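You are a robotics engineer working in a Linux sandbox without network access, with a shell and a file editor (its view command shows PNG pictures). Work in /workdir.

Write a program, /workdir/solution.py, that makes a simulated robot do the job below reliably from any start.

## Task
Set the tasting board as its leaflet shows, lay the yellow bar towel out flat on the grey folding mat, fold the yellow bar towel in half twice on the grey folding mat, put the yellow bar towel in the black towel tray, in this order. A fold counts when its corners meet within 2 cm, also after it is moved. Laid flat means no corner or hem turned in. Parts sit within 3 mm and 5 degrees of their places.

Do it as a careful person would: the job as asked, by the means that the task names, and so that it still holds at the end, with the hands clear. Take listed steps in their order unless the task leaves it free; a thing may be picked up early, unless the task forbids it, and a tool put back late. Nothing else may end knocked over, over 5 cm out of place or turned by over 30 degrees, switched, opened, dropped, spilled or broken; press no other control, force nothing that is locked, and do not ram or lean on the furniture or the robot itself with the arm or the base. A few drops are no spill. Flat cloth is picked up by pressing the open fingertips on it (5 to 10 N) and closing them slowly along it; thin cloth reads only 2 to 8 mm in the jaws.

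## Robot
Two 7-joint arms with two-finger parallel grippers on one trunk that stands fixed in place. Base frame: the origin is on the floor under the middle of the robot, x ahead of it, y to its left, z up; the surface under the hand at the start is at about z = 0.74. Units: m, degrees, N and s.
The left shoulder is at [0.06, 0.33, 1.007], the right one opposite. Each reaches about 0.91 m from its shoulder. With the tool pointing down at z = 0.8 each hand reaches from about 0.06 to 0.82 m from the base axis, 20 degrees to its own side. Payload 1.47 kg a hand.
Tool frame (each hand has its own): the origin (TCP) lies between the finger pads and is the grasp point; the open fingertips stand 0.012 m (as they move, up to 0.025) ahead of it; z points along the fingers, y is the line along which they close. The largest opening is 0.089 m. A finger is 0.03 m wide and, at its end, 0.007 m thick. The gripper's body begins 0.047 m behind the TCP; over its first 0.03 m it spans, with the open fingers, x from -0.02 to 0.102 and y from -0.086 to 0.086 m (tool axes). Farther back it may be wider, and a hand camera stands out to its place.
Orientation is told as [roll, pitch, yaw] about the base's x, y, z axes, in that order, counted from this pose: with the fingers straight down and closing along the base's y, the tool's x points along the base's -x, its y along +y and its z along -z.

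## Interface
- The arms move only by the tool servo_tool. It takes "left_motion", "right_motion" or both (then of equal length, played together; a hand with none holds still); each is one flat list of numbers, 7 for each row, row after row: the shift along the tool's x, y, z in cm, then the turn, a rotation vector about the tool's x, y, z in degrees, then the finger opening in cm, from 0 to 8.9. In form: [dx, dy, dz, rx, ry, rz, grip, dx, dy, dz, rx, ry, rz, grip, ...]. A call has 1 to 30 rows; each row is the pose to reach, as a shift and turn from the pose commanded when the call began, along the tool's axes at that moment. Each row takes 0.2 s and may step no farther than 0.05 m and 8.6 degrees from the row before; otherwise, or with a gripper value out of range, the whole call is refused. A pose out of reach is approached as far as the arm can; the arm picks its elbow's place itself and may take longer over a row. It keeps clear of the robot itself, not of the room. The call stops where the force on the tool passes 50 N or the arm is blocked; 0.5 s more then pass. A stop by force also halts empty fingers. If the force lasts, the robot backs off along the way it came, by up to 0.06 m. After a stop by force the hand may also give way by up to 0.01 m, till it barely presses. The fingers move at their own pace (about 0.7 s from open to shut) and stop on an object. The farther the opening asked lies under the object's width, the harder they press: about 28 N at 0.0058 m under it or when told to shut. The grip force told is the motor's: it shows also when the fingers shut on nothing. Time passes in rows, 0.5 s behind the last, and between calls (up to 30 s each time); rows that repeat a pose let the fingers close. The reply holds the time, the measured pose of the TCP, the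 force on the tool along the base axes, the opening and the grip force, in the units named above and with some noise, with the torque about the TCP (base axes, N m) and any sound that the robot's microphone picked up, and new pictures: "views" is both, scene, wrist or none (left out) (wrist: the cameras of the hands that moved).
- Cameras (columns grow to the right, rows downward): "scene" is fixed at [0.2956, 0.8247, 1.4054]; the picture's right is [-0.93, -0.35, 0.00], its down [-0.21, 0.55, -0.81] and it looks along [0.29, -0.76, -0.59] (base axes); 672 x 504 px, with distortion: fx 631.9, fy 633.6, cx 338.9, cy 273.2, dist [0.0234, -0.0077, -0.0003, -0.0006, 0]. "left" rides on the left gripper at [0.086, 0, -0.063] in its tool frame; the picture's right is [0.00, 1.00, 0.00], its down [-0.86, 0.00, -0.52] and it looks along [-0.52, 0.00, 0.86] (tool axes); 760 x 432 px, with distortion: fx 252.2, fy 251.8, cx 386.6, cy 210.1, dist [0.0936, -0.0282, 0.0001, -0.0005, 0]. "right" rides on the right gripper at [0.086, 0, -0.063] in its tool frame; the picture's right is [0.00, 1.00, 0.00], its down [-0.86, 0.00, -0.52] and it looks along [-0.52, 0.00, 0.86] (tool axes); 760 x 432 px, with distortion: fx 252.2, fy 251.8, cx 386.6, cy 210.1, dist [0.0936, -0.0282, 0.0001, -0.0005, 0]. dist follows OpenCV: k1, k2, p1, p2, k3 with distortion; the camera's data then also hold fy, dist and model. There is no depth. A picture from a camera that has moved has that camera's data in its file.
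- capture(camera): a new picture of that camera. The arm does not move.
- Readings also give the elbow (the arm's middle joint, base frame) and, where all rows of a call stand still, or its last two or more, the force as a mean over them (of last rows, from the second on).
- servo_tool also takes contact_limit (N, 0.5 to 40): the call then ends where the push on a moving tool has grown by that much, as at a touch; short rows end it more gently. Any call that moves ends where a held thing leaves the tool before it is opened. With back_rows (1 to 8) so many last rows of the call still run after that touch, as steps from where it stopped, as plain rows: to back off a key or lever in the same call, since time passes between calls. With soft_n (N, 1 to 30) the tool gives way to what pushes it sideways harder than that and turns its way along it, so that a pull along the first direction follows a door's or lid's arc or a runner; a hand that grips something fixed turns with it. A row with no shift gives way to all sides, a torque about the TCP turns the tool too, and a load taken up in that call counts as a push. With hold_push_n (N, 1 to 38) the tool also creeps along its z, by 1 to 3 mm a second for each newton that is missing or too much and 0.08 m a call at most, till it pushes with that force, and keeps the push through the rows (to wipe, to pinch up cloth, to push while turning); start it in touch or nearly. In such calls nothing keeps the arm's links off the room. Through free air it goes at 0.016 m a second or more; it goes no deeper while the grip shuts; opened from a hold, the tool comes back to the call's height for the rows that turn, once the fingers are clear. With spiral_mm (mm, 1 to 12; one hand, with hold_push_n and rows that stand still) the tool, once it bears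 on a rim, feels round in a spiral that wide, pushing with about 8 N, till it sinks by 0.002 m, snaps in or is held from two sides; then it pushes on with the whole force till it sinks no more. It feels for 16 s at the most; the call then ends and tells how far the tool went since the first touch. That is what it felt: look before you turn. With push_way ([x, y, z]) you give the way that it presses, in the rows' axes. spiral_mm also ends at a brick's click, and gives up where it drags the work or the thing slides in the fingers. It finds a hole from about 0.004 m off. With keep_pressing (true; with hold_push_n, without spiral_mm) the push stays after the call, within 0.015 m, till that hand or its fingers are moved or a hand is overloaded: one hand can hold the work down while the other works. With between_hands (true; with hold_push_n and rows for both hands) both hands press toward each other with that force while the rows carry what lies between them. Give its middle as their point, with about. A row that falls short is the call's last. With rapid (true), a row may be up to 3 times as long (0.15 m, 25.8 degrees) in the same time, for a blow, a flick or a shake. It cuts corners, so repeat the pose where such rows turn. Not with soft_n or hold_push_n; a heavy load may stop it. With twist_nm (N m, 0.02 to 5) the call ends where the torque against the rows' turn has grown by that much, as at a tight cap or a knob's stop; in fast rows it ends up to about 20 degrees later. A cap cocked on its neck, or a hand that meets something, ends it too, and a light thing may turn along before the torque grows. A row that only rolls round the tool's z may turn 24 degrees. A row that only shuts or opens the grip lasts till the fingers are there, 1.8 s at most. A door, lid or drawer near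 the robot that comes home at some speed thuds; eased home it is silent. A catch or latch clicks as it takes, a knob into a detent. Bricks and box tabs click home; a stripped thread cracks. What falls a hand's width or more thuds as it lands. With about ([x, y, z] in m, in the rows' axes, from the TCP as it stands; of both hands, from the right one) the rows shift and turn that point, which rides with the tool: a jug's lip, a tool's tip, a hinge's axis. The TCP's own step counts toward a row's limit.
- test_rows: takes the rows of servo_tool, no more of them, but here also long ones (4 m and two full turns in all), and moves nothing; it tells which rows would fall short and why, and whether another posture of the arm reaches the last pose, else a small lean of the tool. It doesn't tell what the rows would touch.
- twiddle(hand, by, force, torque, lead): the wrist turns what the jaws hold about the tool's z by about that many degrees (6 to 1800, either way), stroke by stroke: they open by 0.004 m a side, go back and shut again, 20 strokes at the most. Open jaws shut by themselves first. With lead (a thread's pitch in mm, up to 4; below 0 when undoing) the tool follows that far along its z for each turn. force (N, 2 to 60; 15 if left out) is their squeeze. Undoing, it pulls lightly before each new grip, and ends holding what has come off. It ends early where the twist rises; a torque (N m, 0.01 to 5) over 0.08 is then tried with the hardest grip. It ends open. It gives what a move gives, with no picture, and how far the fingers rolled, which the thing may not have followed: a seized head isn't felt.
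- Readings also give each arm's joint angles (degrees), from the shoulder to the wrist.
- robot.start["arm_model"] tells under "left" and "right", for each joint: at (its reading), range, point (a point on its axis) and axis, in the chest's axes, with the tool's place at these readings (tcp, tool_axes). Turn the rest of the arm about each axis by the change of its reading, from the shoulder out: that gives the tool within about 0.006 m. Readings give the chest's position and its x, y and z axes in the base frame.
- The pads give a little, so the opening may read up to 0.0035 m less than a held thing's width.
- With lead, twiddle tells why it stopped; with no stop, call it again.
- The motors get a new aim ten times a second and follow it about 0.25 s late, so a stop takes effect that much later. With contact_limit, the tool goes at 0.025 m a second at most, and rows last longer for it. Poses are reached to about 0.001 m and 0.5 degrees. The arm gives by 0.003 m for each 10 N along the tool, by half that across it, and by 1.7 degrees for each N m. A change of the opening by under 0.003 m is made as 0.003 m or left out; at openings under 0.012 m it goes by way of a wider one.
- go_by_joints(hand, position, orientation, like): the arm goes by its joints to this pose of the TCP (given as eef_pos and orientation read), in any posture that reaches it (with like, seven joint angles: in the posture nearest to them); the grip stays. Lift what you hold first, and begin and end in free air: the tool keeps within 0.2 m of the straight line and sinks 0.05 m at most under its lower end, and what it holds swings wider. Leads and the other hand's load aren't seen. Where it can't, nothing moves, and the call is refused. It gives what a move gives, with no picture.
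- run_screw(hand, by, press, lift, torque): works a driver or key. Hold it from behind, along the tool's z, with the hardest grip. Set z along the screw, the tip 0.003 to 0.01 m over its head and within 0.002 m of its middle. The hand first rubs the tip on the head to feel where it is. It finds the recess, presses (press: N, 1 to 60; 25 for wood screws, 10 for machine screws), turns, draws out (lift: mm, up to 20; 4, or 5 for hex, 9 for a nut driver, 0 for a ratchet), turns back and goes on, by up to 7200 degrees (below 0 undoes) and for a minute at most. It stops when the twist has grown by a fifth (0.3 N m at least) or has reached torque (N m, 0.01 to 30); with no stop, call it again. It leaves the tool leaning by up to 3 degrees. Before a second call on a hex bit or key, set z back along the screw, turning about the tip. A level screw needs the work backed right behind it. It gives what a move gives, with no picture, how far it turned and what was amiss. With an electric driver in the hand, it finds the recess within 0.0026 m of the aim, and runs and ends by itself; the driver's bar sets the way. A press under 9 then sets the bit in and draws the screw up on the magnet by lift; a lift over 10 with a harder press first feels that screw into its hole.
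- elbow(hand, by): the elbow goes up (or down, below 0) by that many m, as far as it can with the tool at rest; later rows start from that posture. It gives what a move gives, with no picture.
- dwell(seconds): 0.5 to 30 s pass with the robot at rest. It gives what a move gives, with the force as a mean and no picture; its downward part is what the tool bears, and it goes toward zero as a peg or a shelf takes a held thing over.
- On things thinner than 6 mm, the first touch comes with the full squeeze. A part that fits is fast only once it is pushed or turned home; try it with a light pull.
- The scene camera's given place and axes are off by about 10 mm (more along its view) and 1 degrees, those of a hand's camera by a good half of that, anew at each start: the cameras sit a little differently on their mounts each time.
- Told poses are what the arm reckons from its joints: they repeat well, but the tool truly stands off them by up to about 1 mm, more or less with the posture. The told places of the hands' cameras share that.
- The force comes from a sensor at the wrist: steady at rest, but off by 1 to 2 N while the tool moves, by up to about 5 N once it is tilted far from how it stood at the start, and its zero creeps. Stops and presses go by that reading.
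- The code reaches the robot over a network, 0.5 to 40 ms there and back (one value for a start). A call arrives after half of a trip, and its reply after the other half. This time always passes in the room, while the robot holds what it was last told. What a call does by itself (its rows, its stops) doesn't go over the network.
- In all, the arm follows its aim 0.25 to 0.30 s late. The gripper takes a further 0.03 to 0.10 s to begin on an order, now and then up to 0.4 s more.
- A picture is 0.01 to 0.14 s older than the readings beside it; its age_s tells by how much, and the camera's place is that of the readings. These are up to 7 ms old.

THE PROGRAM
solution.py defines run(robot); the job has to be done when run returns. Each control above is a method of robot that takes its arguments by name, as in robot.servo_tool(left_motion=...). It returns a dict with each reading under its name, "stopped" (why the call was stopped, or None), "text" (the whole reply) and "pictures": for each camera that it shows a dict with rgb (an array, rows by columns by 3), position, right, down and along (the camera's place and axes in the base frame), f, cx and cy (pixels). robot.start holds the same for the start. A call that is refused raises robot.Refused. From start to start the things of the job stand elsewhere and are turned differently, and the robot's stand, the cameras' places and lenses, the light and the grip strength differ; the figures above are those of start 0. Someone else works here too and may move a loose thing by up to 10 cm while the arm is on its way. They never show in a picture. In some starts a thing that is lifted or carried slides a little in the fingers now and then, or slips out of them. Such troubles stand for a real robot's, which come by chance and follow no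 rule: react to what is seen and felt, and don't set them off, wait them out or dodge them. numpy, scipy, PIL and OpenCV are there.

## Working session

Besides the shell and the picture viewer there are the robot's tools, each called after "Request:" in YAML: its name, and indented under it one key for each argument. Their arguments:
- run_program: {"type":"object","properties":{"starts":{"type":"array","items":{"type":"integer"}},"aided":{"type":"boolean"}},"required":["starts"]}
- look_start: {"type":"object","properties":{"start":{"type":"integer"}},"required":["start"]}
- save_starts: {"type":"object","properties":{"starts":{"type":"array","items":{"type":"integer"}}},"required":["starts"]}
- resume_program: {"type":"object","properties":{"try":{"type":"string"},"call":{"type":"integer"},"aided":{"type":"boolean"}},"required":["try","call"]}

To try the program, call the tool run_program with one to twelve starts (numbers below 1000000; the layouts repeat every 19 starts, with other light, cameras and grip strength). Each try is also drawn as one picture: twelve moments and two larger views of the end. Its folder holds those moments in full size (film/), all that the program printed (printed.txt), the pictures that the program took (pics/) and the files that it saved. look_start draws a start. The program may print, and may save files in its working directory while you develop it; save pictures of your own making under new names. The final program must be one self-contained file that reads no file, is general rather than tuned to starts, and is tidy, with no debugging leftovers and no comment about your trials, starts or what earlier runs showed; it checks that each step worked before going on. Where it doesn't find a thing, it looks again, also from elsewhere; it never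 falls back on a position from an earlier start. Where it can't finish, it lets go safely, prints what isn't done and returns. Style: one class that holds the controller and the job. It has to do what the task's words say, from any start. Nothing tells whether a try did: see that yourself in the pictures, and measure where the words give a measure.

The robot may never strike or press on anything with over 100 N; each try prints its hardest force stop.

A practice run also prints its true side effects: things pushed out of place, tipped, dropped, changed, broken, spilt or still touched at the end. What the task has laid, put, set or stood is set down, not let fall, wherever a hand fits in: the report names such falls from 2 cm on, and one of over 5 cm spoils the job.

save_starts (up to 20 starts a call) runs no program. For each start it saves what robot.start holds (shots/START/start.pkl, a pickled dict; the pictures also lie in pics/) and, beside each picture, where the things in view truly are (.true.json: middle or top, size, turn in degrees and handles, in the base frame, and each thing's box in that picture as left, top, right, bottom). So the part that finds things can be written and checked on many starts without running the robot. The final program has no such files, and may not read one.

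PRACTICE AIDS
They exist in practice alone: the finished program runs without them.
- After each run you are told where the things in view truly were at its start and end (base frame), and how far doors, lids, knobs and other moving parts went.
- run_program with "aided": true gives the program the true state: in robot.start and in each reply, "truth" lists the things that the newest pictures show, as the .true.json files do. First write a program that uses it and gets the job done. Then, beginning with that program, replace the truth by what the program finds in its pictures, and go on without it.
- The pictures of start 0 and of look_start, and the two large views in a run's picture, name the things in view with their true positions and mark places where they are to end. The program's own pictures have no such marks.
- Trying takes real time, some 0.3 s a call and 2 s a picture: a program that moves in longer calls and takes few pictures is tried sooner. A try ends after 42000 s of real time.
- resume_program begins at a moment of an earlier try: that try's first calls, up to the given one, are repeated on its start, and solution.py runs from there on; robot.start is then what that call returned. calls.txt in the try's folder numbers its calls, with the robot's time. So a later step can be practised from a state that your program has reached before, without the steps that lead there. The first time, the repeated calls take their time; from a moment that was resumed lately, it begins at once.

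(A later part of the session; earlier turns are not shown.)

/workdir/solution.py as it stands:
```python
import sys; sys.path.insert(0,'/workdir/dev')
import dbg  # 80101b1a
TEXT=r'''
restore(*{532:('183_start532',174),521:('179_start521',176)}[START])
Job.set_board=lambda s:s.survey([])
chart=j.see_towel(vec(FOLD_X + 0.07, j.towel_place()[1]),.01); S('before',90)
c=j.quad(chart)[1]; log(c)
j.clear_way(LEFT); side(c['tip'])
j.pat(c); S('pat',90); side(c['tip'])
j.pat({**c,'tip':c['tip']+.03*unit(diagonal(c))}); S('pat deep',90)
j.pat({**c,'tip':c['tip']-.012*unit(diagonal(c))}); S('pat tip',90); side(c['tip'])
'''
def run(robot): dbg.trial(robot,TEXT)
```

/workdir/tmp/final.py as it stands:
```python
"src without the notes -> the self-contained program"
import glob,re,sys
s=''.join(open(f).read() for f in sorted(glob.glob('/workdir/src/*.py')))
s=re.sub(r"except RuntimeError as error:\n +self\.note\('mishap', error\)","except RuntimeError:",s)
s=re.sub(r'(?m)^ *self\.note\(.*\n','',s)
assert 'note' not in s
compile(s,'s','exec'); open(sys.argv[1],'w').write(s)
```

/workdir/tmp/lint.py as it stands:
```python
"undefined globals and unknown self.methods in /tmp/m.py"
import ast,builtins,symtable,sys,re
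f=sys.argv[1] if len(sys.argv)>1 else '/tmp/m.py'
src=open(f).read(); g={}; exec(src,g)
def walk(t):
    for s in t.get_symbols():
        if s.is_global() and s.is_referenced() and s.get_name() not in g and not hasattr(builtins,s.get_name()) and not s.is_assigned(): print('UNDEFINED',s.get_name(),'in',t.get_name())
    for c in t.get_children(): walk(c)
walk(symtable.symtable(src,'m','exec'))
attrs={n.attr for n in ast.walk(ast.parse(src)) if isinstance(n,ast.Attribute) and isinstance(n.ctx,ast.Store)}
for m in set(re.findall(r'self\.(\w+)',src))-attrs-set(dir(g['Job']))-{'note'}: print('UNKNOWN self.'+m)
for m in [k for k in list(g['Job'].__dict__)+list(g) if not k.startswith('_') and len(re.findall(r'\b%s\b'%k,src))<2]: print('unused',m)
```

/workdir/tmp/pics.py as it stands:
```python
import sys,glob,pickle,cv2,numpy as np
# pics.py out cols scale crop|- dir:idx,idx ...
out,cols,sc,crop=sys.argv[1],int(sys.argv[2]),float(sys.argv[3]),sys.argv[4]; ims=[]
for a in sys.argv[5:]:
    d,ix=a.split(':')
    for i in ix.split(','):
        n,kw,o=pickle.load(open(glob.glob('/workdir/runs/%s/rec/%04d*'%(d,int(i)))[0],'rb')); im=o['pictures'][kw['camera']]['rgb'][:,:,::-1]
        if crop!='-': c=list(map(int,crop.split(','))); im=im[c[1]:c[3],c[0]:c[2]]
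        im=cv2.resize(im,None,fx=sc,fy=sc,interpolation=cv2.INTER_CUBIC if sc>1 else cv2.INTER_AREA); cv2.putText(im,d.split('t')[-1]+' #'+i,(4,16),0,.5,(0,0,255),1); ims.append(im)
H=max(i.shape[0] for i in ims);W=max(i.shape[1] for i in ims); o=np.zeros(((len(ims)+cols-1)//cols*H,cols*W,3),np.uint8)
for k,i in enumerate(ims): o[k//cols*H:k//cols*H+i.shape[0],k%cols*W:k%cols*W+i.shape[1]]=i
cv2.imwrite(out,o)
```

Request:
resume_program:
  try: "183_start532"
  call: 174
  aided: true

```text
start 532: the program ran to its end; ended at 468 s after 32 calls; force stops 0; side effects: none; picture: runs/185_start532/film.png
truly, at the start (base frame, m): tasting board middle [0.52, 0.165, 0.752], turned -94.0 degrees; orange tasting cup middle [0.397, 0.114, 0.766], turned 87.0 degrees; orange name sign middle [0.336, 0.132, 0.78], turned -95.0 degrees; green tasting cup middle [0.402, 0.278, 0.766], turned 32.0 degrees; green name sign middle [0.297, 0.345, 0.78], turned 101.0 degrees; purple tasting cup middle [0.405, 0.195, 0.766], turned 90.0 degrees; purple name sign middle [0.54, 0.342, 0.78], turned 102.0 degrees; cocoa shaker middle [0.329, 0.018, 0.769], turned 163.0 degrees; yellow bar towel middle [0.714, -0.174, 0.745], its own corners [[0.669, 0.013, 0.741], [0.736, -0.127, 0.743], [0.731, -0.258, 0.744], [0.666, -0.054, 0.742]], 44% lying open; grey folding mat top [0.47, -0.25, 0.74], turned 90.0 degrees; black towel tray inside top [0.72, 0.205, 0.744], turned 90.0 degrees; black towel tray middle [0.72, 0.205, 0.752], turned -90.0 degrees
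truly, at the end (base frame, m): tasting board middle [0.52, 0.165, 0.752], turned -94.0 degrees; orange tasting cup middle [0.397, 0.114, 0.766], turned 87.0 degrees; orange name sign middle [0.336, 0.132, 0.78], turned -95.0 degrees; green tasting cup middle [0.402, 0.278, 0.766], turned 32.0 degrees; green name sign middle [0.297, 0.345, 0.78], turned 101.0 degrees; purple tasting cup middle [0.405, 0.195, 0.766], turned 90.0 degrees; purple name sign middle [0.54, 0.342, 0.78], turned 102.0 degrees; cocoa shaker middle [0.329, 0.018, 0.769], turned 163.0 degrees; yellow bar towel middle [0.429, -0.241, 0.745], its own corners [[0.488, -0.138, 0.75], [0.488, -0.145, 0.746], [0.486, -0.143, 0.745], [0.488, -0.14, 0.741]], 26% lying open; grey folding mat top [0.47, -0.25, 0.74], turned 90.0 degrees; black towel tray inside top [0.72, 0.205, 0.744], turned 90.0 degrees; orange t-shirt middle [0.46, -0.655, 0.749], its own corners (two of the hem, then the upper outer ends) [[0.488, -0.639, 0.748], [0.566, -0.561, 0.755], [0.54, -0.879, 0.741], [0.561, -0.588, 0.748]], the middle of its top edge [0.584, -0.624, 0.742], 46% lying open; black towel tray middle [0.72, 0.205, 0.752], turned -90.0 degrees
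```

Request:
resume_program:
  try: "179_start521"
  call: 176
  aided: true

```text
start 521: the program ran to its end; ended at 467 s after 32 calls; force stops 0; side effects: none; picture: runs/186_start521/film.png
truly, at the start (base frame, m): tasting board middle [0.465, 0.11, 0.752], turned 91.0 degrees; orange tasting cup middle [0.345, 0.154, 0.766], turned 91.0 degrees; orange name sign middle [0.254, 0.303, 0.78], turned 66.0 degrees; green tasting cup middle [0.35, 0.36, 0.766], turned 62.0 degrees; green name sign middle [0.287, 0.183, 0.78], turned -108.0 degrees; purple tasting cup middle [0.352, 0.242, 0.766], turned 69.0 degrees; purple name sign middle [0.3, 0.071, 0.78], turned -131.0 degrees; cocoa shaker middle [0.363, 0.087, 0.769], turned 92.0 degrees; yellow bar towel middle [0.706, -0.099, 0.744], its own corners [[0.659, 0.087, 0.741], [0.73, -0.049, 0.743], [0.726, -0.18, 0.743], [0.657, 0.02, 0.742]], 44% lying open; grey folding mat top [0.42, -0.2, 0.74], turned 90.0 degrees; black towel tray inside top [0.67, 0.255, 0.744], turned 90.0 degrees; black towel tray middle [0.67, 0.255, 0.752], turned -90.0 degrees
truly, at the end (base frame, m): tasting board middle [0.469, 0.154, 0.752], turned 87.0 degrees; orange tasting cup middle [0.345, 0.154, 0.766], turned 91.0 degrees; orange name sign middle [0.254, 0.303, 0.78], turned 66.0 degrees; green tasting cup middle [0.35, 0.36, 0.766], turned 62.0 degrees; green name sign middle [0.287, 0.183, 0.78], turned -108.0 degrees; purple tasting cup middle [0.352, 0.242, 0.766], turned 69.0 degrees; purple name sign middle [0.3, 0.071, 0.78], turned -131.0 degrees; cocoa shaker middle [0.363, 0.087, 0.769], turned 92.0 degrees; yellow bar towel middle [0.43, -0.203, 0.746], its own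 corners [[0.487, -0.098, 0.749], [0.488, -0.101, 0.747], [0.488, -0.107, 0.742], [0.486, -0.106, 0.741]], 26% lying open; grey folding mat top [0.42, -0.2, 0.74], turned 90.0 degrees; black towel tray inside top [0.67, 0.255, 0.744], turned 90.0 degrees; orange t-shirt middle [0.41, -0.605, 0.749], its own corners (two of the hem, then the upper outer ends) [[0.438, -0.589, 0.748], [0.516, -0.511, 0.755], [0.49, -0.829, 0.741], [0.511, -0.538, 0.748]], the middle of its top edge [0.534, -0.574, 0.742], 46% lying open; black towel tray middle [0.67, 0.255, 0.752], turned -90.0 degrees
```

```bash
cd /workdir; grep -hv " look " runs/18[56]*/log.txt | cut -c1-190; rm -f tmp/a.png; python tmp/pics.py tmp/a.png 3 0.8 - $(for d in runs/18[56]*; do echo ${d#runs/}:$(grep " look left" $d/log.txt | awk '{print substr($1,2)}' | paste -sd,); done)
```

```text
#3 S before [ 486 -143  748] al [ 2 -5  0  2] lat [ 0  5 -1 -3] z [24  5  4  1] max 23 w 88.8 88.8 F [ 0.4 -0.5 -0.6] tray [0, 0]
{'tip': array([ 0.49, -0.14]), 'long': -85.67644698923094, 'short': 177.89767037848378, 'blunt': np.float64(0.002724780515569023), 'score': np.float64(0.954586991407183), 'on top': False}
#14 S pat [ 487 -142  746] al [ 4 -3 -1  2] lat [ 0  0  1 -2] z [10  7  5  1] max 9 w 0.0 88.8 F [ 0.2 -0.4 -0.4] tray [0.72, 0.205]
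#23 S pat deep [ 487 -142  746] al [ 4 -3 -1  2] lat [ 0  0  1 -1] z [10  7  5  1] max 9 w 0.0 88.8 F [ 0.7 -0.4 -0.4] tray [0.72, 0.205]
#30 S pat tip [ 488 -142  746] al [ 4 -3 -1  2] lat [ 0 -1  2 -1] z [10  6  5  1] max 9 w 0.0 88.8 F [ 0.4 -0.1 -0.6] tray [0.72, 0.205]
#3 S before [ 486 -107  750] al [ 5 -1 -2 -1] lat [ 2  3 -2 -1] z [20 14  3  1] max 20 w 88.8 88.8 F [-0.2 -0.2 -0.2] tray [0, 0]
{'tip': array([ 0.487, -0.099]), 'long': -84.50644409646735, 'short': 179.9985047223458, 'blunt': np.float64(0.0027144907080404145), 'score': np.float64(0.9547584881993264), 'on top': False}
#14 S pat [ 488 -104  745] al [ 5  2 -4 -2] lat [ 0  0 -1  1] z [9 8 2 1] max 11 w 0.0 88.8 F [-0.6 -0.6 -0.4] tray [0.67, 0.255]
#23 S pat deep [ 487 -103  745] al [ 5  2 -4 -3] lat [ 0  0 -1  0] z [9 8 2 1] max 11 w 0.0 88.8 F [-0.6 -0.3  0. ] tray [0.67, 0.255]
#30 S pat tip [ 487 -103  745] al [ 5  2 -4 -3] lat [ 0 -1 -1  1] z [9 7 2 1] max 11 w 0.0 88.8 F [-0.4 -0.5 -0.3] tray [0.67, 0.255]
```

View /workdir/tmp/a.png

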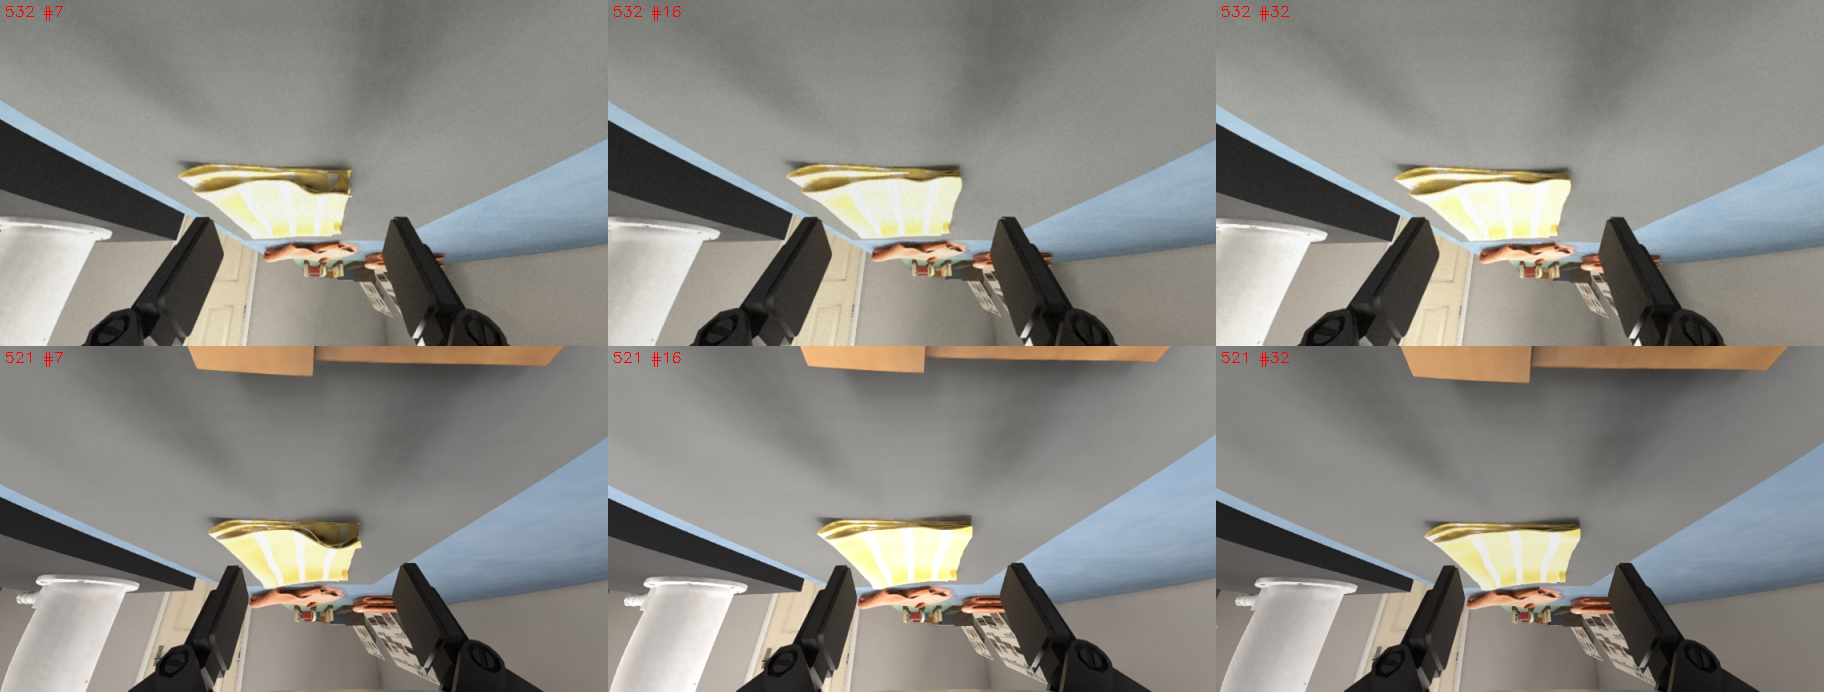

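```bash
cd /workdir; python tmp/final.py solution.py; python tmp/lint.py solution.py; awk 'length>120' solution.py; wc -l solution.py; grep -n "note\|print(" solution.py; cp -r src src_bak_187; cp solution.py tmp/final_v2.py
```

```text
1917 solution.py
1911:            print(f'Not done: {", ".join(self.undone)} ({error}).')
```

Request:
run_program:
  starts: [551,552,554,555,556,557,558,559,560,561,563,566]

```text
start 551: the program ran to its end; ended at 531 s after 205 calls; force stops 0; side effects: none; picture: runs/187_start551/film.png
truly, at the start (base frame, m): tasting board middle [0.52, 0.165, 0.752], turned -94.0 degrees; orange tasting cup middle [0.397, 0.114, 0.766], turned 87.0 degrees; orange name sign middle [0.336, 0.132, 0.78], turned -95.0 degrees; green tasting cup middle [0.402, 0.278, 0.766], turned 32.0 degrees; green name sign middle [0.297, 0.345, 0.78], turned 101.0 degrees; purple tasting cup middle [0.405, 0.195, 0.766], turned 90.0 degrees; purple name sign middle [0.54, 0.342, 0.78], turned 102.0 degrees; cocoa shaker middle [0.329, 0.018, 0.769], turned 163.0 degrees; yellow bar towel middle [0.714, -0.174, 0.745], its own corners [[0.669, 0.013, 0.741], [0.736, -0.127, 0.743], [0.731, -0.258, 0.744], [0.666, -0.054, 0.742]], 44% lying open; grey folding mat top [0.47, -0.25, 0.74], turned 90.0 degrees; black towel tray inside top [0.72, 0.205, 0.744], turned 90.0 degrees; black towel tray middle [0.72, 0.205, 0.752], turned -90.0 degrees
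truly, at the end (base frame, m): tasting board middle [0.52, 0.165, 0.752], turned -94.0 degrees; orange tasting cup middle [0.397, 0.114, 0.766], turned 87.0 degrees; orange name sign middle [0.386, -0.22, 0.746], turned 60.0 degrees; green tasting cup middle [0.402, 0.278, 0.766], turned 32.0 degrees; green name sign middle [0.297, 0.345, 0.78], turned 101.0 degrees; purple tasting cup middle [0.405, 0.195, 0.766], turned 90.0 degrees; purple name sign middle [0.359, -0.119, 0.78], turned 150.0 degrees; cocoa shaker middle [0.329, 0.018, 0.769], turned 163.0 degrees; yellow bar towel middle [0.714, -0.174, 0.745], its own corners [[0.669, 0.013, 0.741], [0.736, -0.127, 0.743], [0.731, -0.258, 0.744], [0.666, -0.054, 0.742]], 44% lying open; grey folding mat top [0.47, -0.25, 0.74], turned 90.0 degrees; black towel tray inside top [0.72, 0.205, 0.744], turned 90.0 degrees; orange t-shirt middle [0.46, -0.655, 0.749], its own corners (two of the hem, then the upper outer ends) [[0.488, -0.639, 0.748], [0.566, -0.561, 0.755], [0.54, -0.879, 0.741], [0.561, -0.588, 0.748]], the middle of its top edge [0.584, -0.624, 0.742], 46% lying open; short post middle [0.575, 0.675, 0.779], turned 90.0 degrees
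Not done: set the tasting board, lay the towel out, fold the towel twice, put the towel in the tray (cannot find the orange sign).

start 552: the program ran to its end; ended at 750 s after 390 calls; force stops 0; side effects: none; picture: runs/187_start552/film.png
truly, at the start (base frame, m): tasting board middle [0.486, 0.126, 0.752], turned -95.0 degrees; orange tasting cup middle [0.372, 0.125, 0.766], turned 72.0 degrees; orange name sign middle [0.267, 0.203, 0.78], turned -82.0 degrees; green tasting cup middle [0.36, 0.414, 0.766], turned -180.0 degrees; green name sign middle [0.285, 0.272, 0.78], turned -74.0 degrees; purple tasting cup middle [0.36, 0.227, 0.766], turned 176.0 degrees; purple name sign middle [0.366, 0.337, 0.78], turned 46.0 degrees; cocoa shaker middle [0.277, 0.091, 0.769], turned 9.0 degrees; yellow bar towel middle [0.683, -0.099, 0.744], its own corners [[0.646, 0.089, 0.741], [0.708, -0.055, 0.743], [0.695, -0.186, 0.744], [0.64, 0.023, 0.742]], 44% lying open; grey folding mat top [0.42, -0.2, 0.74], turned 90.0 degrees; black towel tray inside top [0.67, 0.255, 0.744], turned 90.0 degrees; black towel tray middle [0.67, 0.255, 0.752], turned -90.0 degrees
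truly, at the end (base frame, m): tasting board middle [0.484, 0.148, 0.752], turned -95.0 degrees; orange tasting cup middle [0.473, 0.237, 0.778], turned 8.0 degrees; orange name sign middle [0.528, 0.233, 0.789], turned -95.0 degrees; green tasting cup middle [0.468, 0.171, 0.778], turned 65.0 degrees; green name sign middle [0.523, 0.168, 0.789], turned -95.0 degrees; purple tasting cup middle [0.463, 0.106, 0.778], turned 89.0 degrees; purple name sign middle [0.517, 0.102, 0.789], turned -95.0 degrees; cocoa shaker middle [0.503, 0.041, 0.781], turned -36.0 degrees; yellow bar towel middle [0.668, 0.266, 0.749], its own corners [[0.738, 0.361, 0.751], [0.737, 0.363, 0.747], [0.736, 0.36, 0.746], [0.736, 0.356, 0.745]], 27% lying open; grey folding mat top [0.42, -0.2, 0.74], turned 90.0 degrees; black towel tray inside top [0.67, 0.255, 0.744], turned 90.0 degrees; orange t-shirt middle [0.41, -0.605, 0.749], its own corners (two of the hem, then the upper outer ends) [[0.438, -0.589, 0.748], [0.516, -0.511, 0.755], [0.49, -0.829, 0.741], [0.511, -0.538, 0.748]], the middle of its top edge [0.534, -0.574, 0.742], 46% lying open

start 554: the program ran to its end; ended at 673 s after 354 calls; force stops 0; side effects: none; picture: runs/187_start554/film.png
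truly, at the start (base frame, m): tasting board middle [0.471, 0.235, 0.752], turned -89.0 degrees; orange tasting cup middle [0.348, 0.096, 0.766], turned -114.0 degrees; orange name sign middle [0.29, 0.218, 0.78], turned -66.0 degrees; green tasting cup middle [0.356, 0.356, 0.766], turned -153.0 degrees; green name sign middle [0.263, 0.101, 0.78], turned -82.0 degrees; purple tasting cup middle [0.363, 0.274, 0.766], turned 71.0 degrees; purple name sign middle [0.356, 0.208, 0.78], turned -173.0 degrees; cocoa shaker middle [0.347, 0.162, 0.769], turned -97.0 degrees; yellow bar towel middle [0.669, -0.118, 0.744], its own corners [[0.645, 0.073, 0.741], [0.698, -0.072, 0.743], [0.678, -0.203, 0.743], [0.635, 0.007, 0.742]], 43% lying open; grey folding mat top [0.42, -0.2, 0.74], turned 90.0 degrees; black towel tray inside top [0.67, 0.255, 0.744], turned 90.0 degrees; black towel tray middle [0.67, 0.255, 0.752], turned -90.0 degrees
truly, at the end (base frame, m): tasting board middle [0.471, 0.235, 0.752], turned -89.0 degrees; orange tasting cup middle [0.451, 0.323, 0.778], turned -163.0 degrees; orange name sign middle [0.505, 0.324, 0.789], turned -89.0 degrees; green tasting cup middle [0.452, 0.257, 0.778], turned 159.0 degrees; green name sign middle [0.507, 0.258, 0.789], turned -88.0 degrees; purple tasting cup middle [0.453, 0.191, 0.778], turned -8.0 degrees; purple name sign middle [0.508, 0.192, 0.789], turned 92.0 degrees; cocoa shaker middle [0.501, 0.131, 0.781], turned -156.0 degrees; yellow bar towel middle [0.669, 0.268, 0.749], its own corners [[0.741, 0.36, 0.751], [0.742, 0.358, 0.751], [0.742, 0.357, 0.746], [0.743, 0.355, 0.745]], 26% lying open; grey folding mat top [0.42, -0.2, 0.74], turned 90.0 degrees; black towel tray inside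 top [0.67, 0.255, 0.744], turned 90.0 degrees; orange t-shirt middle [0.41, -0.605, 0.749], its own corners (two of the hem, then the upper outer ends) [[0.438, -0.59, 0.748], [0.516, -0.511, 0.755], [0.49, -0.83, 0.741], [0.511, -0.538, 0.748]], the middle of its top edge [0.534, -0.575, 0.742], 46% lying open

start 555: the program ran to its end; ended at 899 s after 456 calls; force stops 0; side effects: none; picture: runs/187_start555/film.png
truly, at the start (base frame, m): tasting board middle [0.545, 0.254, 0.752], turned -91.0 degrees; orange tasting cup middle [0.428, 0.137, 0.766], turned 104.0 degrees; orange name sign middle [0.337, 0.277, 0.78], turned -70.0 degrees; green tasting cup middle [0.415, 0.376, 0.766], turned -69.0 degrees; green name sign middle [0.43, 0.064, 0.78], turned -18.0 degrees; purple tasting cup middle [0.448, 0.215, 0.766], turned 86.0 degrees; purple name sign middle [0.389, 0.293, 0.78], turned 67.0 degrees; cocoa shaker middle [0.351, 0.099, 0.769], turned -8.0 degrees; yellow bar towel middle [0.739, -0.107, 0.744], its own corners [[0.697, 0.081, 0.741], [0.761, -0.061, 0.743], [0.754, -0.193, 0.744], [0.694, 0.014, 0.742]], 44% lying open; grey folding mat top [0.47, -0.2, 0.74], turned 90.0 degrees; black towel tray inside top [0.72, 0.255, 0.744], turned 90.0 degrees; black towel tray middle [0.72, 0.255, 0.752], turned -90.0 degrees
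truly, at the end (base frame, m): tasting board middle [0.545, 0.254, 0.752], turned -91.0 degrees; orange tasting cup middle [0.527, 0.342, 0.778], turned -96.0 degrees; orange name sign middle [0.582, 0.342, 0.789], turned 89.0 degrees; green tasting cup middle [0.527, 0.277, 0.778], turned -170.0 degrees; green name sign middle [0.582, 0.276, 0.789], turned -91.0 degrees; purple tasting cup middle [0.526, 0.211, 0.778], turned 15.0 degrees; purple name sign middle [0.581, 0.21, 0.789], turned -91.0 degrees; cocoa shaker middle [0.572, 0.148, 0.781], turned -56.0 degrees; yellow bar towel middle [0.718, 0.266, 0.749], its own corners [[0.791, 0.359, 0.75], [0.784, 0.361, 0.751], [0.788, 0.359, 0.747], [0.786, 0.357, 0.745]], 27% lying open; grey folding mat top [0.47, -0.2, 0.74], turned 90.0 degrees; black towel tray inside top [0.72, 0.255, 0.744], turned 90.0 degrees; orange t-shirt middle [0.46, -0.605, 0.749], its own corners (two of the hem, then the upper outer ends) [[0.488, -0.589, 0.748], [0.566, -0.511, 0.755], [0.54, -0.829, 0.741], [0.561, -0.538, 0.748]], the middle of its top edge [0.584, -0.574, 0.742], 46% lying open

start 556: the program ran to its end; ended at 733 s after 385 calls; force stops 0; side effects: none; picture: runs/187_start556/film.png
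truly, at the start (base frame, m): tasting board middle [0.421, 0.146, 0.752], turned -84.0 degrees; orange tasting cup middle [0.258, 0.206, 0.766], turned 91.0 degrees; orange name sign middle [0.282, 0.427, 0.78], turned -8.0 degrees; green tasting cup middle [0.234, 0.364, 0.766], turned -144.0 degrees; green name sign middle [0.314, 0.289, 0.78], turned 112.0 degrees; purple tasting cup middle [0.261, 0.136, 0.766], turned 3.0 degrees; purple name sign middle [0.318, 0.133, 0.78], turned -104.0 degrees; cocoa shaker middle [0.342, 0.428, 0.769], turned -96.0 degrees; yellow bar towel middle [0.634, -0.071, 0.744], its own corners [[0.592, 0.116, 0.741], [0.657, -0.024, 0.743], [0.652, -0.153, 0.743], [0.588, 0.05, 0.742]], 44% lying open; grey folding mat top [0.37, -0.15, 0.74], turned 90.0 degrees; black towel tray inside top [0.62, 0.305, 0.744], turned 90.0 degrees; black towel tray middle [0.62, 0.305, 0.752], turned -90.0 degrees; leaflet middle [0.884, 0.25, 0.873], turned -90.0 degrees
truly, at the end (base frame, m): tasting board middle [0.41, 0.179, 0.752], turned -83.0 degrees; orange tasting cup middle [0.381, 0.264, 0.778], turned 69.0 degrees; orange name sign middle [0.436, 0.271, 0.789], turned -83.0 degrees; green tasting cup middle [0.39, 0.198, 0.778], turned 124.0 degrees; green name sign middle [0.444, 0.206, 0.789], turned 97.0 degrees; purple tasting cup middle [0.398, 0.134, 0.778], turned -39.0 degrees; purple name sign middle [0.452, 0.141, 0.789], turned -83.0 degrees; cocoa shaker middle [0.451, 0.079, 0.781], turned 161.0 degrees; yellow bar towel middle [0.619, 0.317, 0.749], its own corners [[0.68, 0.419, 0.747], [0.681, 0.415, 0.747], [0.679, 0.417, 0.746], [0.68, 0.415, 0.745]], 26% lying open; grey folding mat top [0.37, -0.15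, 0.74], turned 90.0 degrees; black towel tray inside top [0.62, 0.305, 0.744], turned 90.0 degrees; orange t-shirt middle [0.36, -0.555, 0.749], its own corners (two of the hem, then the upper outer ends) [[0.388, -0.539, 0.748], [0.466, -0.461, 0.755], [0.44, -0.779, 0.741], [0.461, -0.488, 0.748]], the middle of its top edge [0.484, -0.524, 0.742], 46% lying open

start 557: the program ran to its end; ended at 727 s after 371 calls; force stops 0; side effects: none; picture: runs/187_start557/film.png
truly, at the start (base frame, m): tasting board middle [0.515, 0.138, 0.752], turned -86.0 degrees; orange tasting cup middle [0.405, 0.16, 0.766], turned 90.0 degrees; orange name sign middle [0.317, 0.201, 0.78], turned 88.0 degrees; green tasting cup middle [0.399, 0.271, 0.766], turned 36.0 degrees; green name sign middle [0.315, 0.119, 0.78], turned -28.0 degrees; purple tasting cup middle [0.337, 0.366, 0.766], turned 32.0 degrees; purple name sign middle [0.382, 0.072, 0.78], turned 135.0 degrees; cocoa shaker middle [0.328, 0.055, 0.769], turned 174.0 degrees; yellow bar towel middle [0.711, -0.095, 0.744], its own corners [[0.67, 0.093, 0.741], [0.736, -0.049, 0.743], [0.727, -0.177, 0.743], [0.666, 0.026, 0.742]], 44% lying open; grey folding mat top [0.47, -0.2, 0.74], turned 90.0 degrees; black towel tray inside top [0.72, 0.255, 0.744], turned 90.0 degrees; black towel tray middle [0.72, 0.255, 0.752], turned -90.0 degrees
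truly, at the end (base frame, m): tasting board middle [0.515, 0.138, 0.752], turned -86.0 degrees; orange tasting cup middle [0.491, 0.226, 0.778], turned 34.0 degrees; orange name sign middle [0.545, 0.229, 0.789], turned 94.0 degrees; green tasting cup middle [0.496, 0.16, 0.778], turned -40.0 degrees; green name sign middle [0.55, 0.163, 0.789], turned -86.0 degrees; purple tasting cup middle [0.499, 0.093, 0.778], turned -64.0 degrees; purple name sign middle [0.554, 0.097, 0.789], turned 94.0 degrees; cocoa shaker middle [0.55, 0.035, 0.781], turned 137.0 degrees; yellow bar towel middle [0.719, 0.269, 0.749], its own corners [[0.788, 0.367, 0.752], [0.788, 0.364, 0.747], [0.787, 0.363, 0.746], [0.786, 0.36, 0.745]], 26% lying open; grey folding mat top [0.47, -0.2, 0.74], turned 90.0 degrees; black towel tray inside top [0.72, 0.255, 0.744], turned 90.0 degrees; orange t-shirt middle [0.46, -0.605, 0.749], its own corners (two of the hem, then the upper outer ends) [[0.488, -0.589, 0.748], [0.566, -0.511, 0.755], [0.54, -0.829, 0.741], [0.561, -0.538, 0.748]], the middle of its top edge [0.584, -0.574, 0.742], 46% lying open

start 558: the program ran to its end; ended at 694 s after 353 calls; force stops 0; side effects: none; picture: runs/187_start558/film.png
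truly, at the start (base frame, m): tasting board middle [0.421, 0.279, 0.752], turned -91.0 degrees; orange tasting cup middle [0.309, 0.239, 0.766], turned 108.0 degrees; orange name sign middle [0.333, 0.335, 0.78], turned -93.0 degrees; green tasting cup middle [0.313, 0.411, 0.766], turned 69.0 degrees; green name sign middle [0.232, 0.25, 0.78], turned 50.0 degrees; purple tasting cup middle [0.257, 0.324, 0.766], turned 100.0 degrees; purple name sign middle [0.232, 0.141, 0.78], turned 171.0 degrees; cocoa shaker middle [0.306, 0.131, 0.769], turned -51.0 degrees; yellow bar towel middle [0.601, -0.068, 0.744], its own corners [[0.566, 0.121, 0.741], [0.628, -0.02, 0.743], [0.617, -0.151, 0.744], [0.56, 0.054, 0.742]], 44% lying open; grey folding mat top [0.37, -0.15, 0.74], turned 90.0 degrees; black towel tray inside top [0.62, 0.305, 0.744], turned 90.0 degrees; black towel tray middle [0.62, 0.305, 0.752], turned -90.0 degrees
truly, at the end (base frame, m): tasting board middle [0.421, 0.279, 0.752], turned -91.0 degrees; orange tasting cup middle [0.404, 0.368, 0.778], turned -143.0 degrees; orange name sign middle [0.459, 0.368, 0.789], turned -91.0 degrees; green tasting cup middle [0.403, 0.302, 0.778], turned -42.0 degrees; green name sign middle [0.458, 0.301, 0.789], turned -91.0 degrees; purple tasting cup middle [0.402, 0.237, 0.778], turned 9.0 degrees; purple name sign middle [0.457, 0.236, 0.789], turned 89.0 degrees; cocoa shaker middle [0.447, 0.174, 0.781], turned -102.0 degrees; yellow bar towel middle [0.621, 0.315, 0.749], its own corners [[0.687, 0.413, 0.753], [0.683, 0.413, 0.752], [0.686, 0.41, 0.746], [0.687, 0.407, 0.745]], 27% lying open; grey folding mat top [0.37, -0.15, 0.74], turned 90.0 degrees; black towel tray inside top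 [0.62, 0.305, 0.744], turned 90.0 degrees; orange t-shirt middle [0.36, -0.555, 0.749], its own corners (two of the hem, then the upper outer ends) [[0.388, -0.54, 0.748], [0.466, -0.461, 0.755], [0.44, -0.78, 0.741], [0.461, -0.488, 0.748]], the middle of its top edge [0.484, -0.525, 0.742], 46% lying open

start 559: the program ran to its end; ended at 728 s after 380 calls; force stops 0; side effects: none; picture: runs/187_start559/film.png
truly, at the start (base frame, m): tasting board middle [0.465, 0.11, 0.752], turned 91.0 degrees; orange tasting cup middle [0.345, 0.154, 0.766], turned 91.0 degrees; orange name sign middle [0.254, 0.303, 0.78], turned 66.0 degrees; green tasting cup middle [0.35, 0.36, 0.766], turned 61.0 degrees; green name sign middle [0.287, 0.182, 0.78], turned -108.0 degrees; purple tasting cup middle [0.353, 0.242, 0.766], turned 69.0 degrees; purple name sign middle [0.3, 0.07, 0.78], turned -131.0 degrees; cocoa shaker middle [0.363, 0.087, 0.769], turned 92.0 degrees; yellow bar towel middle [0.706, -0.1, 0.744], its own corners [[0.659, 0.087, 0.741], [0.73, -0.05, 0.743], [0.726, -0.181, 0.743], [0.657, 0.02, 0.742]], 44% lying open; grey folding mat top [0.42, -0.2, 0.74], turned 90.0 degrees; black towel tray inside top [0.67, 0.255, 0.744], turned 90.0 degrees; black towel tray middle [0.67, 0.255, 0.752], turned -90.0 degrees; leaflet middle [0.941, 0.196, 0.873], turned -90.0 degrees
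truly, at the end (base frame, m): tasting board middle [0.472, 0.15, 0.752], turned 87.0 degrees; orange tasting cup middle [0.486, 0.06, 0.778], turned 35.0 degrees; orange name sign middle [0.431, 0.064, 0.789], turned -93.0 degrees; green tasting cup middle [0.489, 0.126, 0.778], turned -42.0 degrees; green name sign middle [0.434, 0.129, 0.789], turned -92.0 degrees; purple tasting cup middle [0.493, 0.192, 0.778], turned -5.0 degrees; purple name sign middle [0.437, 0.195, 0.789], turned -93.0 degrees; cocoa shaker middle [0.449, 0.256, 0.781], turned 18.0 degrees; yellow bar towel middle [0.67, 0.276, 0.749], its own corners [[0.735, 0.378, 0.75], [0.729, 0.377, 0.751], [0.729, 0.372, 0.746], [0.728, 0.369, 0.745]], 27% lying open; grey folding mat top [0.42, -0.2, 0.74], turned 90.0 degrees; black towel tray inside top [0.671, 0.259, 0.744], turned 90.0 degrees; orange t-shirt middle [0.41, -0.605, 0.749], its own corners (two of the hem, then the upper outer ends) [[0.438, -0.59, 0.748], [0.516, -0.511, 0.755], [0.49, -0.83, 0.741], [0.511, -0.538, 0.748]], the middle of its top edge [0.534, -0.575, 0.742], 46% lying open; short post middle [0.525, 0.725, 0.779], turned 90.0 degrees

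start 560: the program ran to its end; ended at 937 s after 490 calls; force stops 0; side effects: none; picture: runs/187_start560/film.png
truly, at the start (base frame, m): tasting board middle [0.518, 0.248, 0.752], turned -92.0 degrees; orange tasting cup middle [0.353, 0.201, 0.766], turned -138.0 degrees; orange name sign middle [0.346, 0.299, 0.78], turned -169.0 degrees; green tasting cup middle [0.313, 0.466, 0.766], turned -25.0 degrees; green name sign middle [0.413, 0.378, 0.78], turned 6.0 degrees; purple tasting cup middle [0.333, 0.362, 0.766], turned 90.0 degrees; purple name sign middle [0.432, 0.468, 0.78], turned -89.0 degrees; cocoa shaker middle [0.423, 0.198, 0.769], turned 157.0 degrees; yellow bar towel middle [0.701, -0.027, 0.744], its own corners [[0.671, 0.163, 0.741], [0.722, 0.019, 0.743], [0.711, -0.111, 0.744], [0.661, 0.096, 0.742]], 44% lying open; grey folding mat top [0.47, -0.1, 0.74], turned 90.0 degrees; black towel tray inside top [0.72, 0.355, 0.744], turned 90.0 degrees
truly, at the end (base frame, m): tasting board middle [0.518, 0.248, 0.752], turned -92.0 degrees; orange tasting cup middle [0.502, 0.336, 0.778], turned 79.0 degrees; orange name sign middle [0.557, 0.335, 0.789], turned -91.0 degrees; green tasting cup middle [0.5, 0.271, 0.778], turned -49.0 degrees; green name sign middle [0.555, 0.269, 0.789], turned -92.0 degrees; purple tasting cup middle [0.498, 0.205, 0.778], turned 8.0 degrees; purple name sign middle [0.553, 0.204, 0.789], turned -92.0 degrees; cocoa shaker middle [0.542, 0.142, 0.781], turned 79.0 degrees; yellow bar towel middle [0.719, 0.365, 0.749], its own corners [[0.777, 0.467, 0.754], [0.776, 0.462, 0.753], [0.778, 0.466, 0.749], [0.779, 0.463, 0.745]], 26% lying open; grey folding mat top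 [0.47, -0.1, 0.74], turned 90.0 degrees; black towel tray inside top [0.72, 0.355, 0.744], turned 90.0 degrees; orange t-shirt middle [0.46, -0.505, 0.749], its own corners (two of the hem, then the upper outer ends) [[0.488, -0.49, 0.748], [0.566, -0.411, 0.755], [0.54, -0.73, 0.741], [0.561, -0.438, 0.748]], the middle of its top edge [0.584, -0.475, 0.742], 46% lying open

start 561: the program ran to its end; ended at 720 s after 374 calls; force stops 0; side effects: none; picture: runs/187_start561/film.png
truly, at the start (base frame, m): tasting board middle [0.486, 0.293, 0.752], turned -89.0 degrees; orange tasting cup middle [0.341, 0.262, 0.766], turned 4.0 degrees; orange name sign middle [0.287, 0.498, 0.78], turned -151.0 degrees; green tasting cup middle [0.387, 0.455, 0.766], turned 87.0 degrees; green name sign middle [0.279, 0.342, 0.78], turned -30.0 degrees; purple tasting cup middle [0.381, 0.348, 0.766], turned 175.0 degrees; purple name sign middle [0.312, 0.405, 0.78], turned -96.0 degrees; cocoa shaker middle [0.356, 0.18, 0.769], turned -150.0 degrees; yellow bar towel middle [0.679, -0.006, 0.745], its own corners [[0.632, 0.179, 0.741], [0.7, 0.043, 0.743], [0.699, -0.086, 0.743], [0.629, 0.113, 0.742]], 43% lying open; grey folding mat top [0.42, -0.1, 0.74], turned 90.0 degrees; black towel tray inside top [0.67, 0.355, 0.744], turned 90.0 degrees; black towel tray middle [0.67, 0.355, 0.752], turned -90.0 degrees
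truly, at the end (base frame, m): tasting board middle [0.486, 0.293, 0.752], turned -89.0 degrees; orange tasting cup middle [0.466, 0.381, 0.778], turned 105.0 degrees; orange name sign middle [0.52, 0.383, 0.789], turned -89.0 degrees; green tasting cup middle [0.468, 0.315, 0.778], turned -22.0 degrees; green name sign middle [0.522, 0.317, 0.789], turned -89.0 degrees; purple tasting cup middle [0.468, 0.25, 0.778], turned 86.0 degrees; purple name sign middle [0.523, 0.251, 0.789], turned 91.0 degrees; cocoa shaker middle [0.515, 0.189, 0.781], turned 151.0 degrees; yellow bar towel middle [0.668, 0.368, 0.749], its own corners [[0.734, 0.465, 0.754], [0.734, 0.463, 0.753], [0.732, 0.466, 0.747], [0.731, 0.464, 0.745]], 26% lying open; grey folding mat top [0.42, -0.1, 0.74], turned 90.0 degrees; black towel tray inside top [0.67, 0.355, 0.744], turned 90.0 degrees; orange t-shirt middle [0.41, -0.505, 0.749], its own corners (two of the hem, then the upper outer ends) [[0.438, -0.49, 0.748], [0.516, -0.411, 0.755], [0.49, -0.73, 0.741], [0.511, -0.438, 0.748]], the middle of its top edge [0.534, -0.475, 0.742], 46% lying open

start 563: the program ran to its end; ended at 975 s after 486 calls; force stops 0; side effects: none; picture: runs/187_start563/film.png
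truly, at the start (base frame, m): tasting board middle [0.417, 0.298, 0.752], turned -92.0 degrees; orange tasting cup middle [0.38, 0.106, 0.766], turned 64.0 degrees; orange name sign middle [0.211, 0.338, 0.78], turned 77.0 degrees; green tasting cup middle [0.287, 0.378, 0.766], turned 44.0 degrees; green name sign middle [0.229, 0.112, 0.78], turned 90.0 degrees; purple tasting cup middle [0.227, 0.197, 0.766], turned 23.0 degrees; purple name sign middle [0.309, 0.3, 0.78], turned -16.0 degrees; cocoa shaker middle [0.291, 0.116, 0.769], turned -162.0 degrees; yellow bar towel middle [0.608, -0.061, 0.744], its own corners [[0.593, 0.13, 0.741], [0.637, -0.019, 0.743], [0.611, -0.149, 0.744], [0.579, 0.064, 0.742]], 44% lying open; grey folding mat top [0.37, -0.15, 0.74], turned 90.0 degrees; black towel tray inside top [0.62, 0.305, 0.744], turned 90.0 degrees; black towel tray middle [0.62, 0.305, 0.752], turned -90.0 degrees
truly, at the end (base frame, m): tasting board middle [0.417, 0.298, 0.752], turned -92.0 degrees; orange tasting cup middle [0.402, 0.386, 0.778], turned 100.0 degrees; orange name sign middle [0.456, 0.385, 0.789], turned 88.0 degrees; green tasting cup middle [0.4, 0.321, 0.778], turned 122.0 degrees; green name sign middle [0.454, 0.32, 0.789], turned -92.0 degrees; purple tasting cup middle [0.398, 0.255, 0.778], turned -29.0 degrees; purple name sign middle [0.452, 0.254, 0.789], turned -92.0 degrees; cocoa shaker middle [0.44, 0.192, 0.781], turned 146.0 degrees; yellow bar towel middle [0.621, 0.313, 0.749], its own corners [[0.684, 0.414, 0.748], [0.687, 0.405, 0.748], [0.685, 0.414, 0.746], [0.686, 0.409, 0.745]], 27% lying open; grey folding mat top [0.37, -0.15, 0.74], turned 90.0 degrees; black towel tray inside top [0.62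, 0.305, 0.744], turned 90.0 degrees; orange t-shirt middle [0.36, -0.555, 0.749], its own corners (two of the hem, then the upper outer ends) [[0.388, -0.539, 0.748], [0.466, -0.461, 0.755], [0.44, -0.779, 0.741], [0.461, -0.488, 0.748]], the middle of its top edge [0.484, -0.524, 0.742], 46% lying open

start 566: the program ran to its end; ended at 739 s after 388 calls; force stops 0; side effects: none; picture: runs/187_start566/film.png
truly, at the start (base frame, m): tasting board middle [0.427, 0.114, 0.752], turned 83.0 degrees; orange tasting cup middle [0.428, 0.308, 0.766], turned -7.0 degrees; orange name sign middle [0.234, 0.349, 0.78], turned -15.0 degrees; green tasting cup middle [0.41, 0.382, 0.766], turned -86.0 degrees; green name sign middle [0.223, 0.194, 0.78], turned -130.0 degrees; purple tasting cup middle [0.265, 0.286, 0.766], turned 77.0 degrees; purple name sign middle [0.267, 0.117, 0.78], turned 54.0 degrees; cocoa shaker middle [0.35, 0.406, 0.769], turned -18.0 degrees; yellow bar towel middle [0.656, -0.049, 0.744], its own corners [[0.609, 0.137, 0.741], [0.68, 0.001, 0.743], [0.676, -0.13, 0.743], [0.607, 0.07, 0.742]], 44% lying open; grey folding mat top [0.37, -0.15, 0.74], turned 90.0 degrees; black towel tray inside top [0.62, 0.305, 0.744], turned 90.0 degrees; black towel tray middle [0.62, 0.305, 0.752], turned -90.0 degrees
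truly, at the end (base frame, m): tasting board middle [0.44, 0.157, 0.752], turned 78.0 degrees; orange tasting cup middle [0.441, 0.065, 0.778], turned -69.0 degrees; orange name sign middle [0.387, 0.077, 0.789], turned -101.0 degrees; green tasting cup middle [0.453, 0.131, 0.778], turned 162.0 degrees; green name sign middle [0.4, 0.142, 0.789], turned 79.0 degrees; purple tasting cup middle [0.467, 0.195, 0.778], turned -14.0 degrees; purple name sign middle [0.413, 0.206, 0.789], turned 78.0 degrees; cocoa shaker middle [0.434, 0.265, 0.781], turned -129.0 degrees; yellow bar towel middle [0.619, 0.316, 0.749], its own corners [[0.677, 0.418, 0.754], [0.674, 0.417, 0.752], [0.681, 0.416, 0.747], [0.683, 0.414, 0.747]], 26% lying open; grey folding mat top [0.37, -0.15, 0.74], turned 90.0 degrees; black towel tray inside top [0.62, 0.305, 0.744], turned 90.0 degrees; orange t-shirt middle [0.36, -0.555, 0.749], its own corners (two of the hem, then the upper outer ends) [[0.388, -0.539, 0.748], [0.466, -0.461, 0.755], [0.44, -0.779, 0.741], [0.461, -0.488, 0.748]], the middle of its top edge [0.484, -0.524, 0.742], 46% lying open
```

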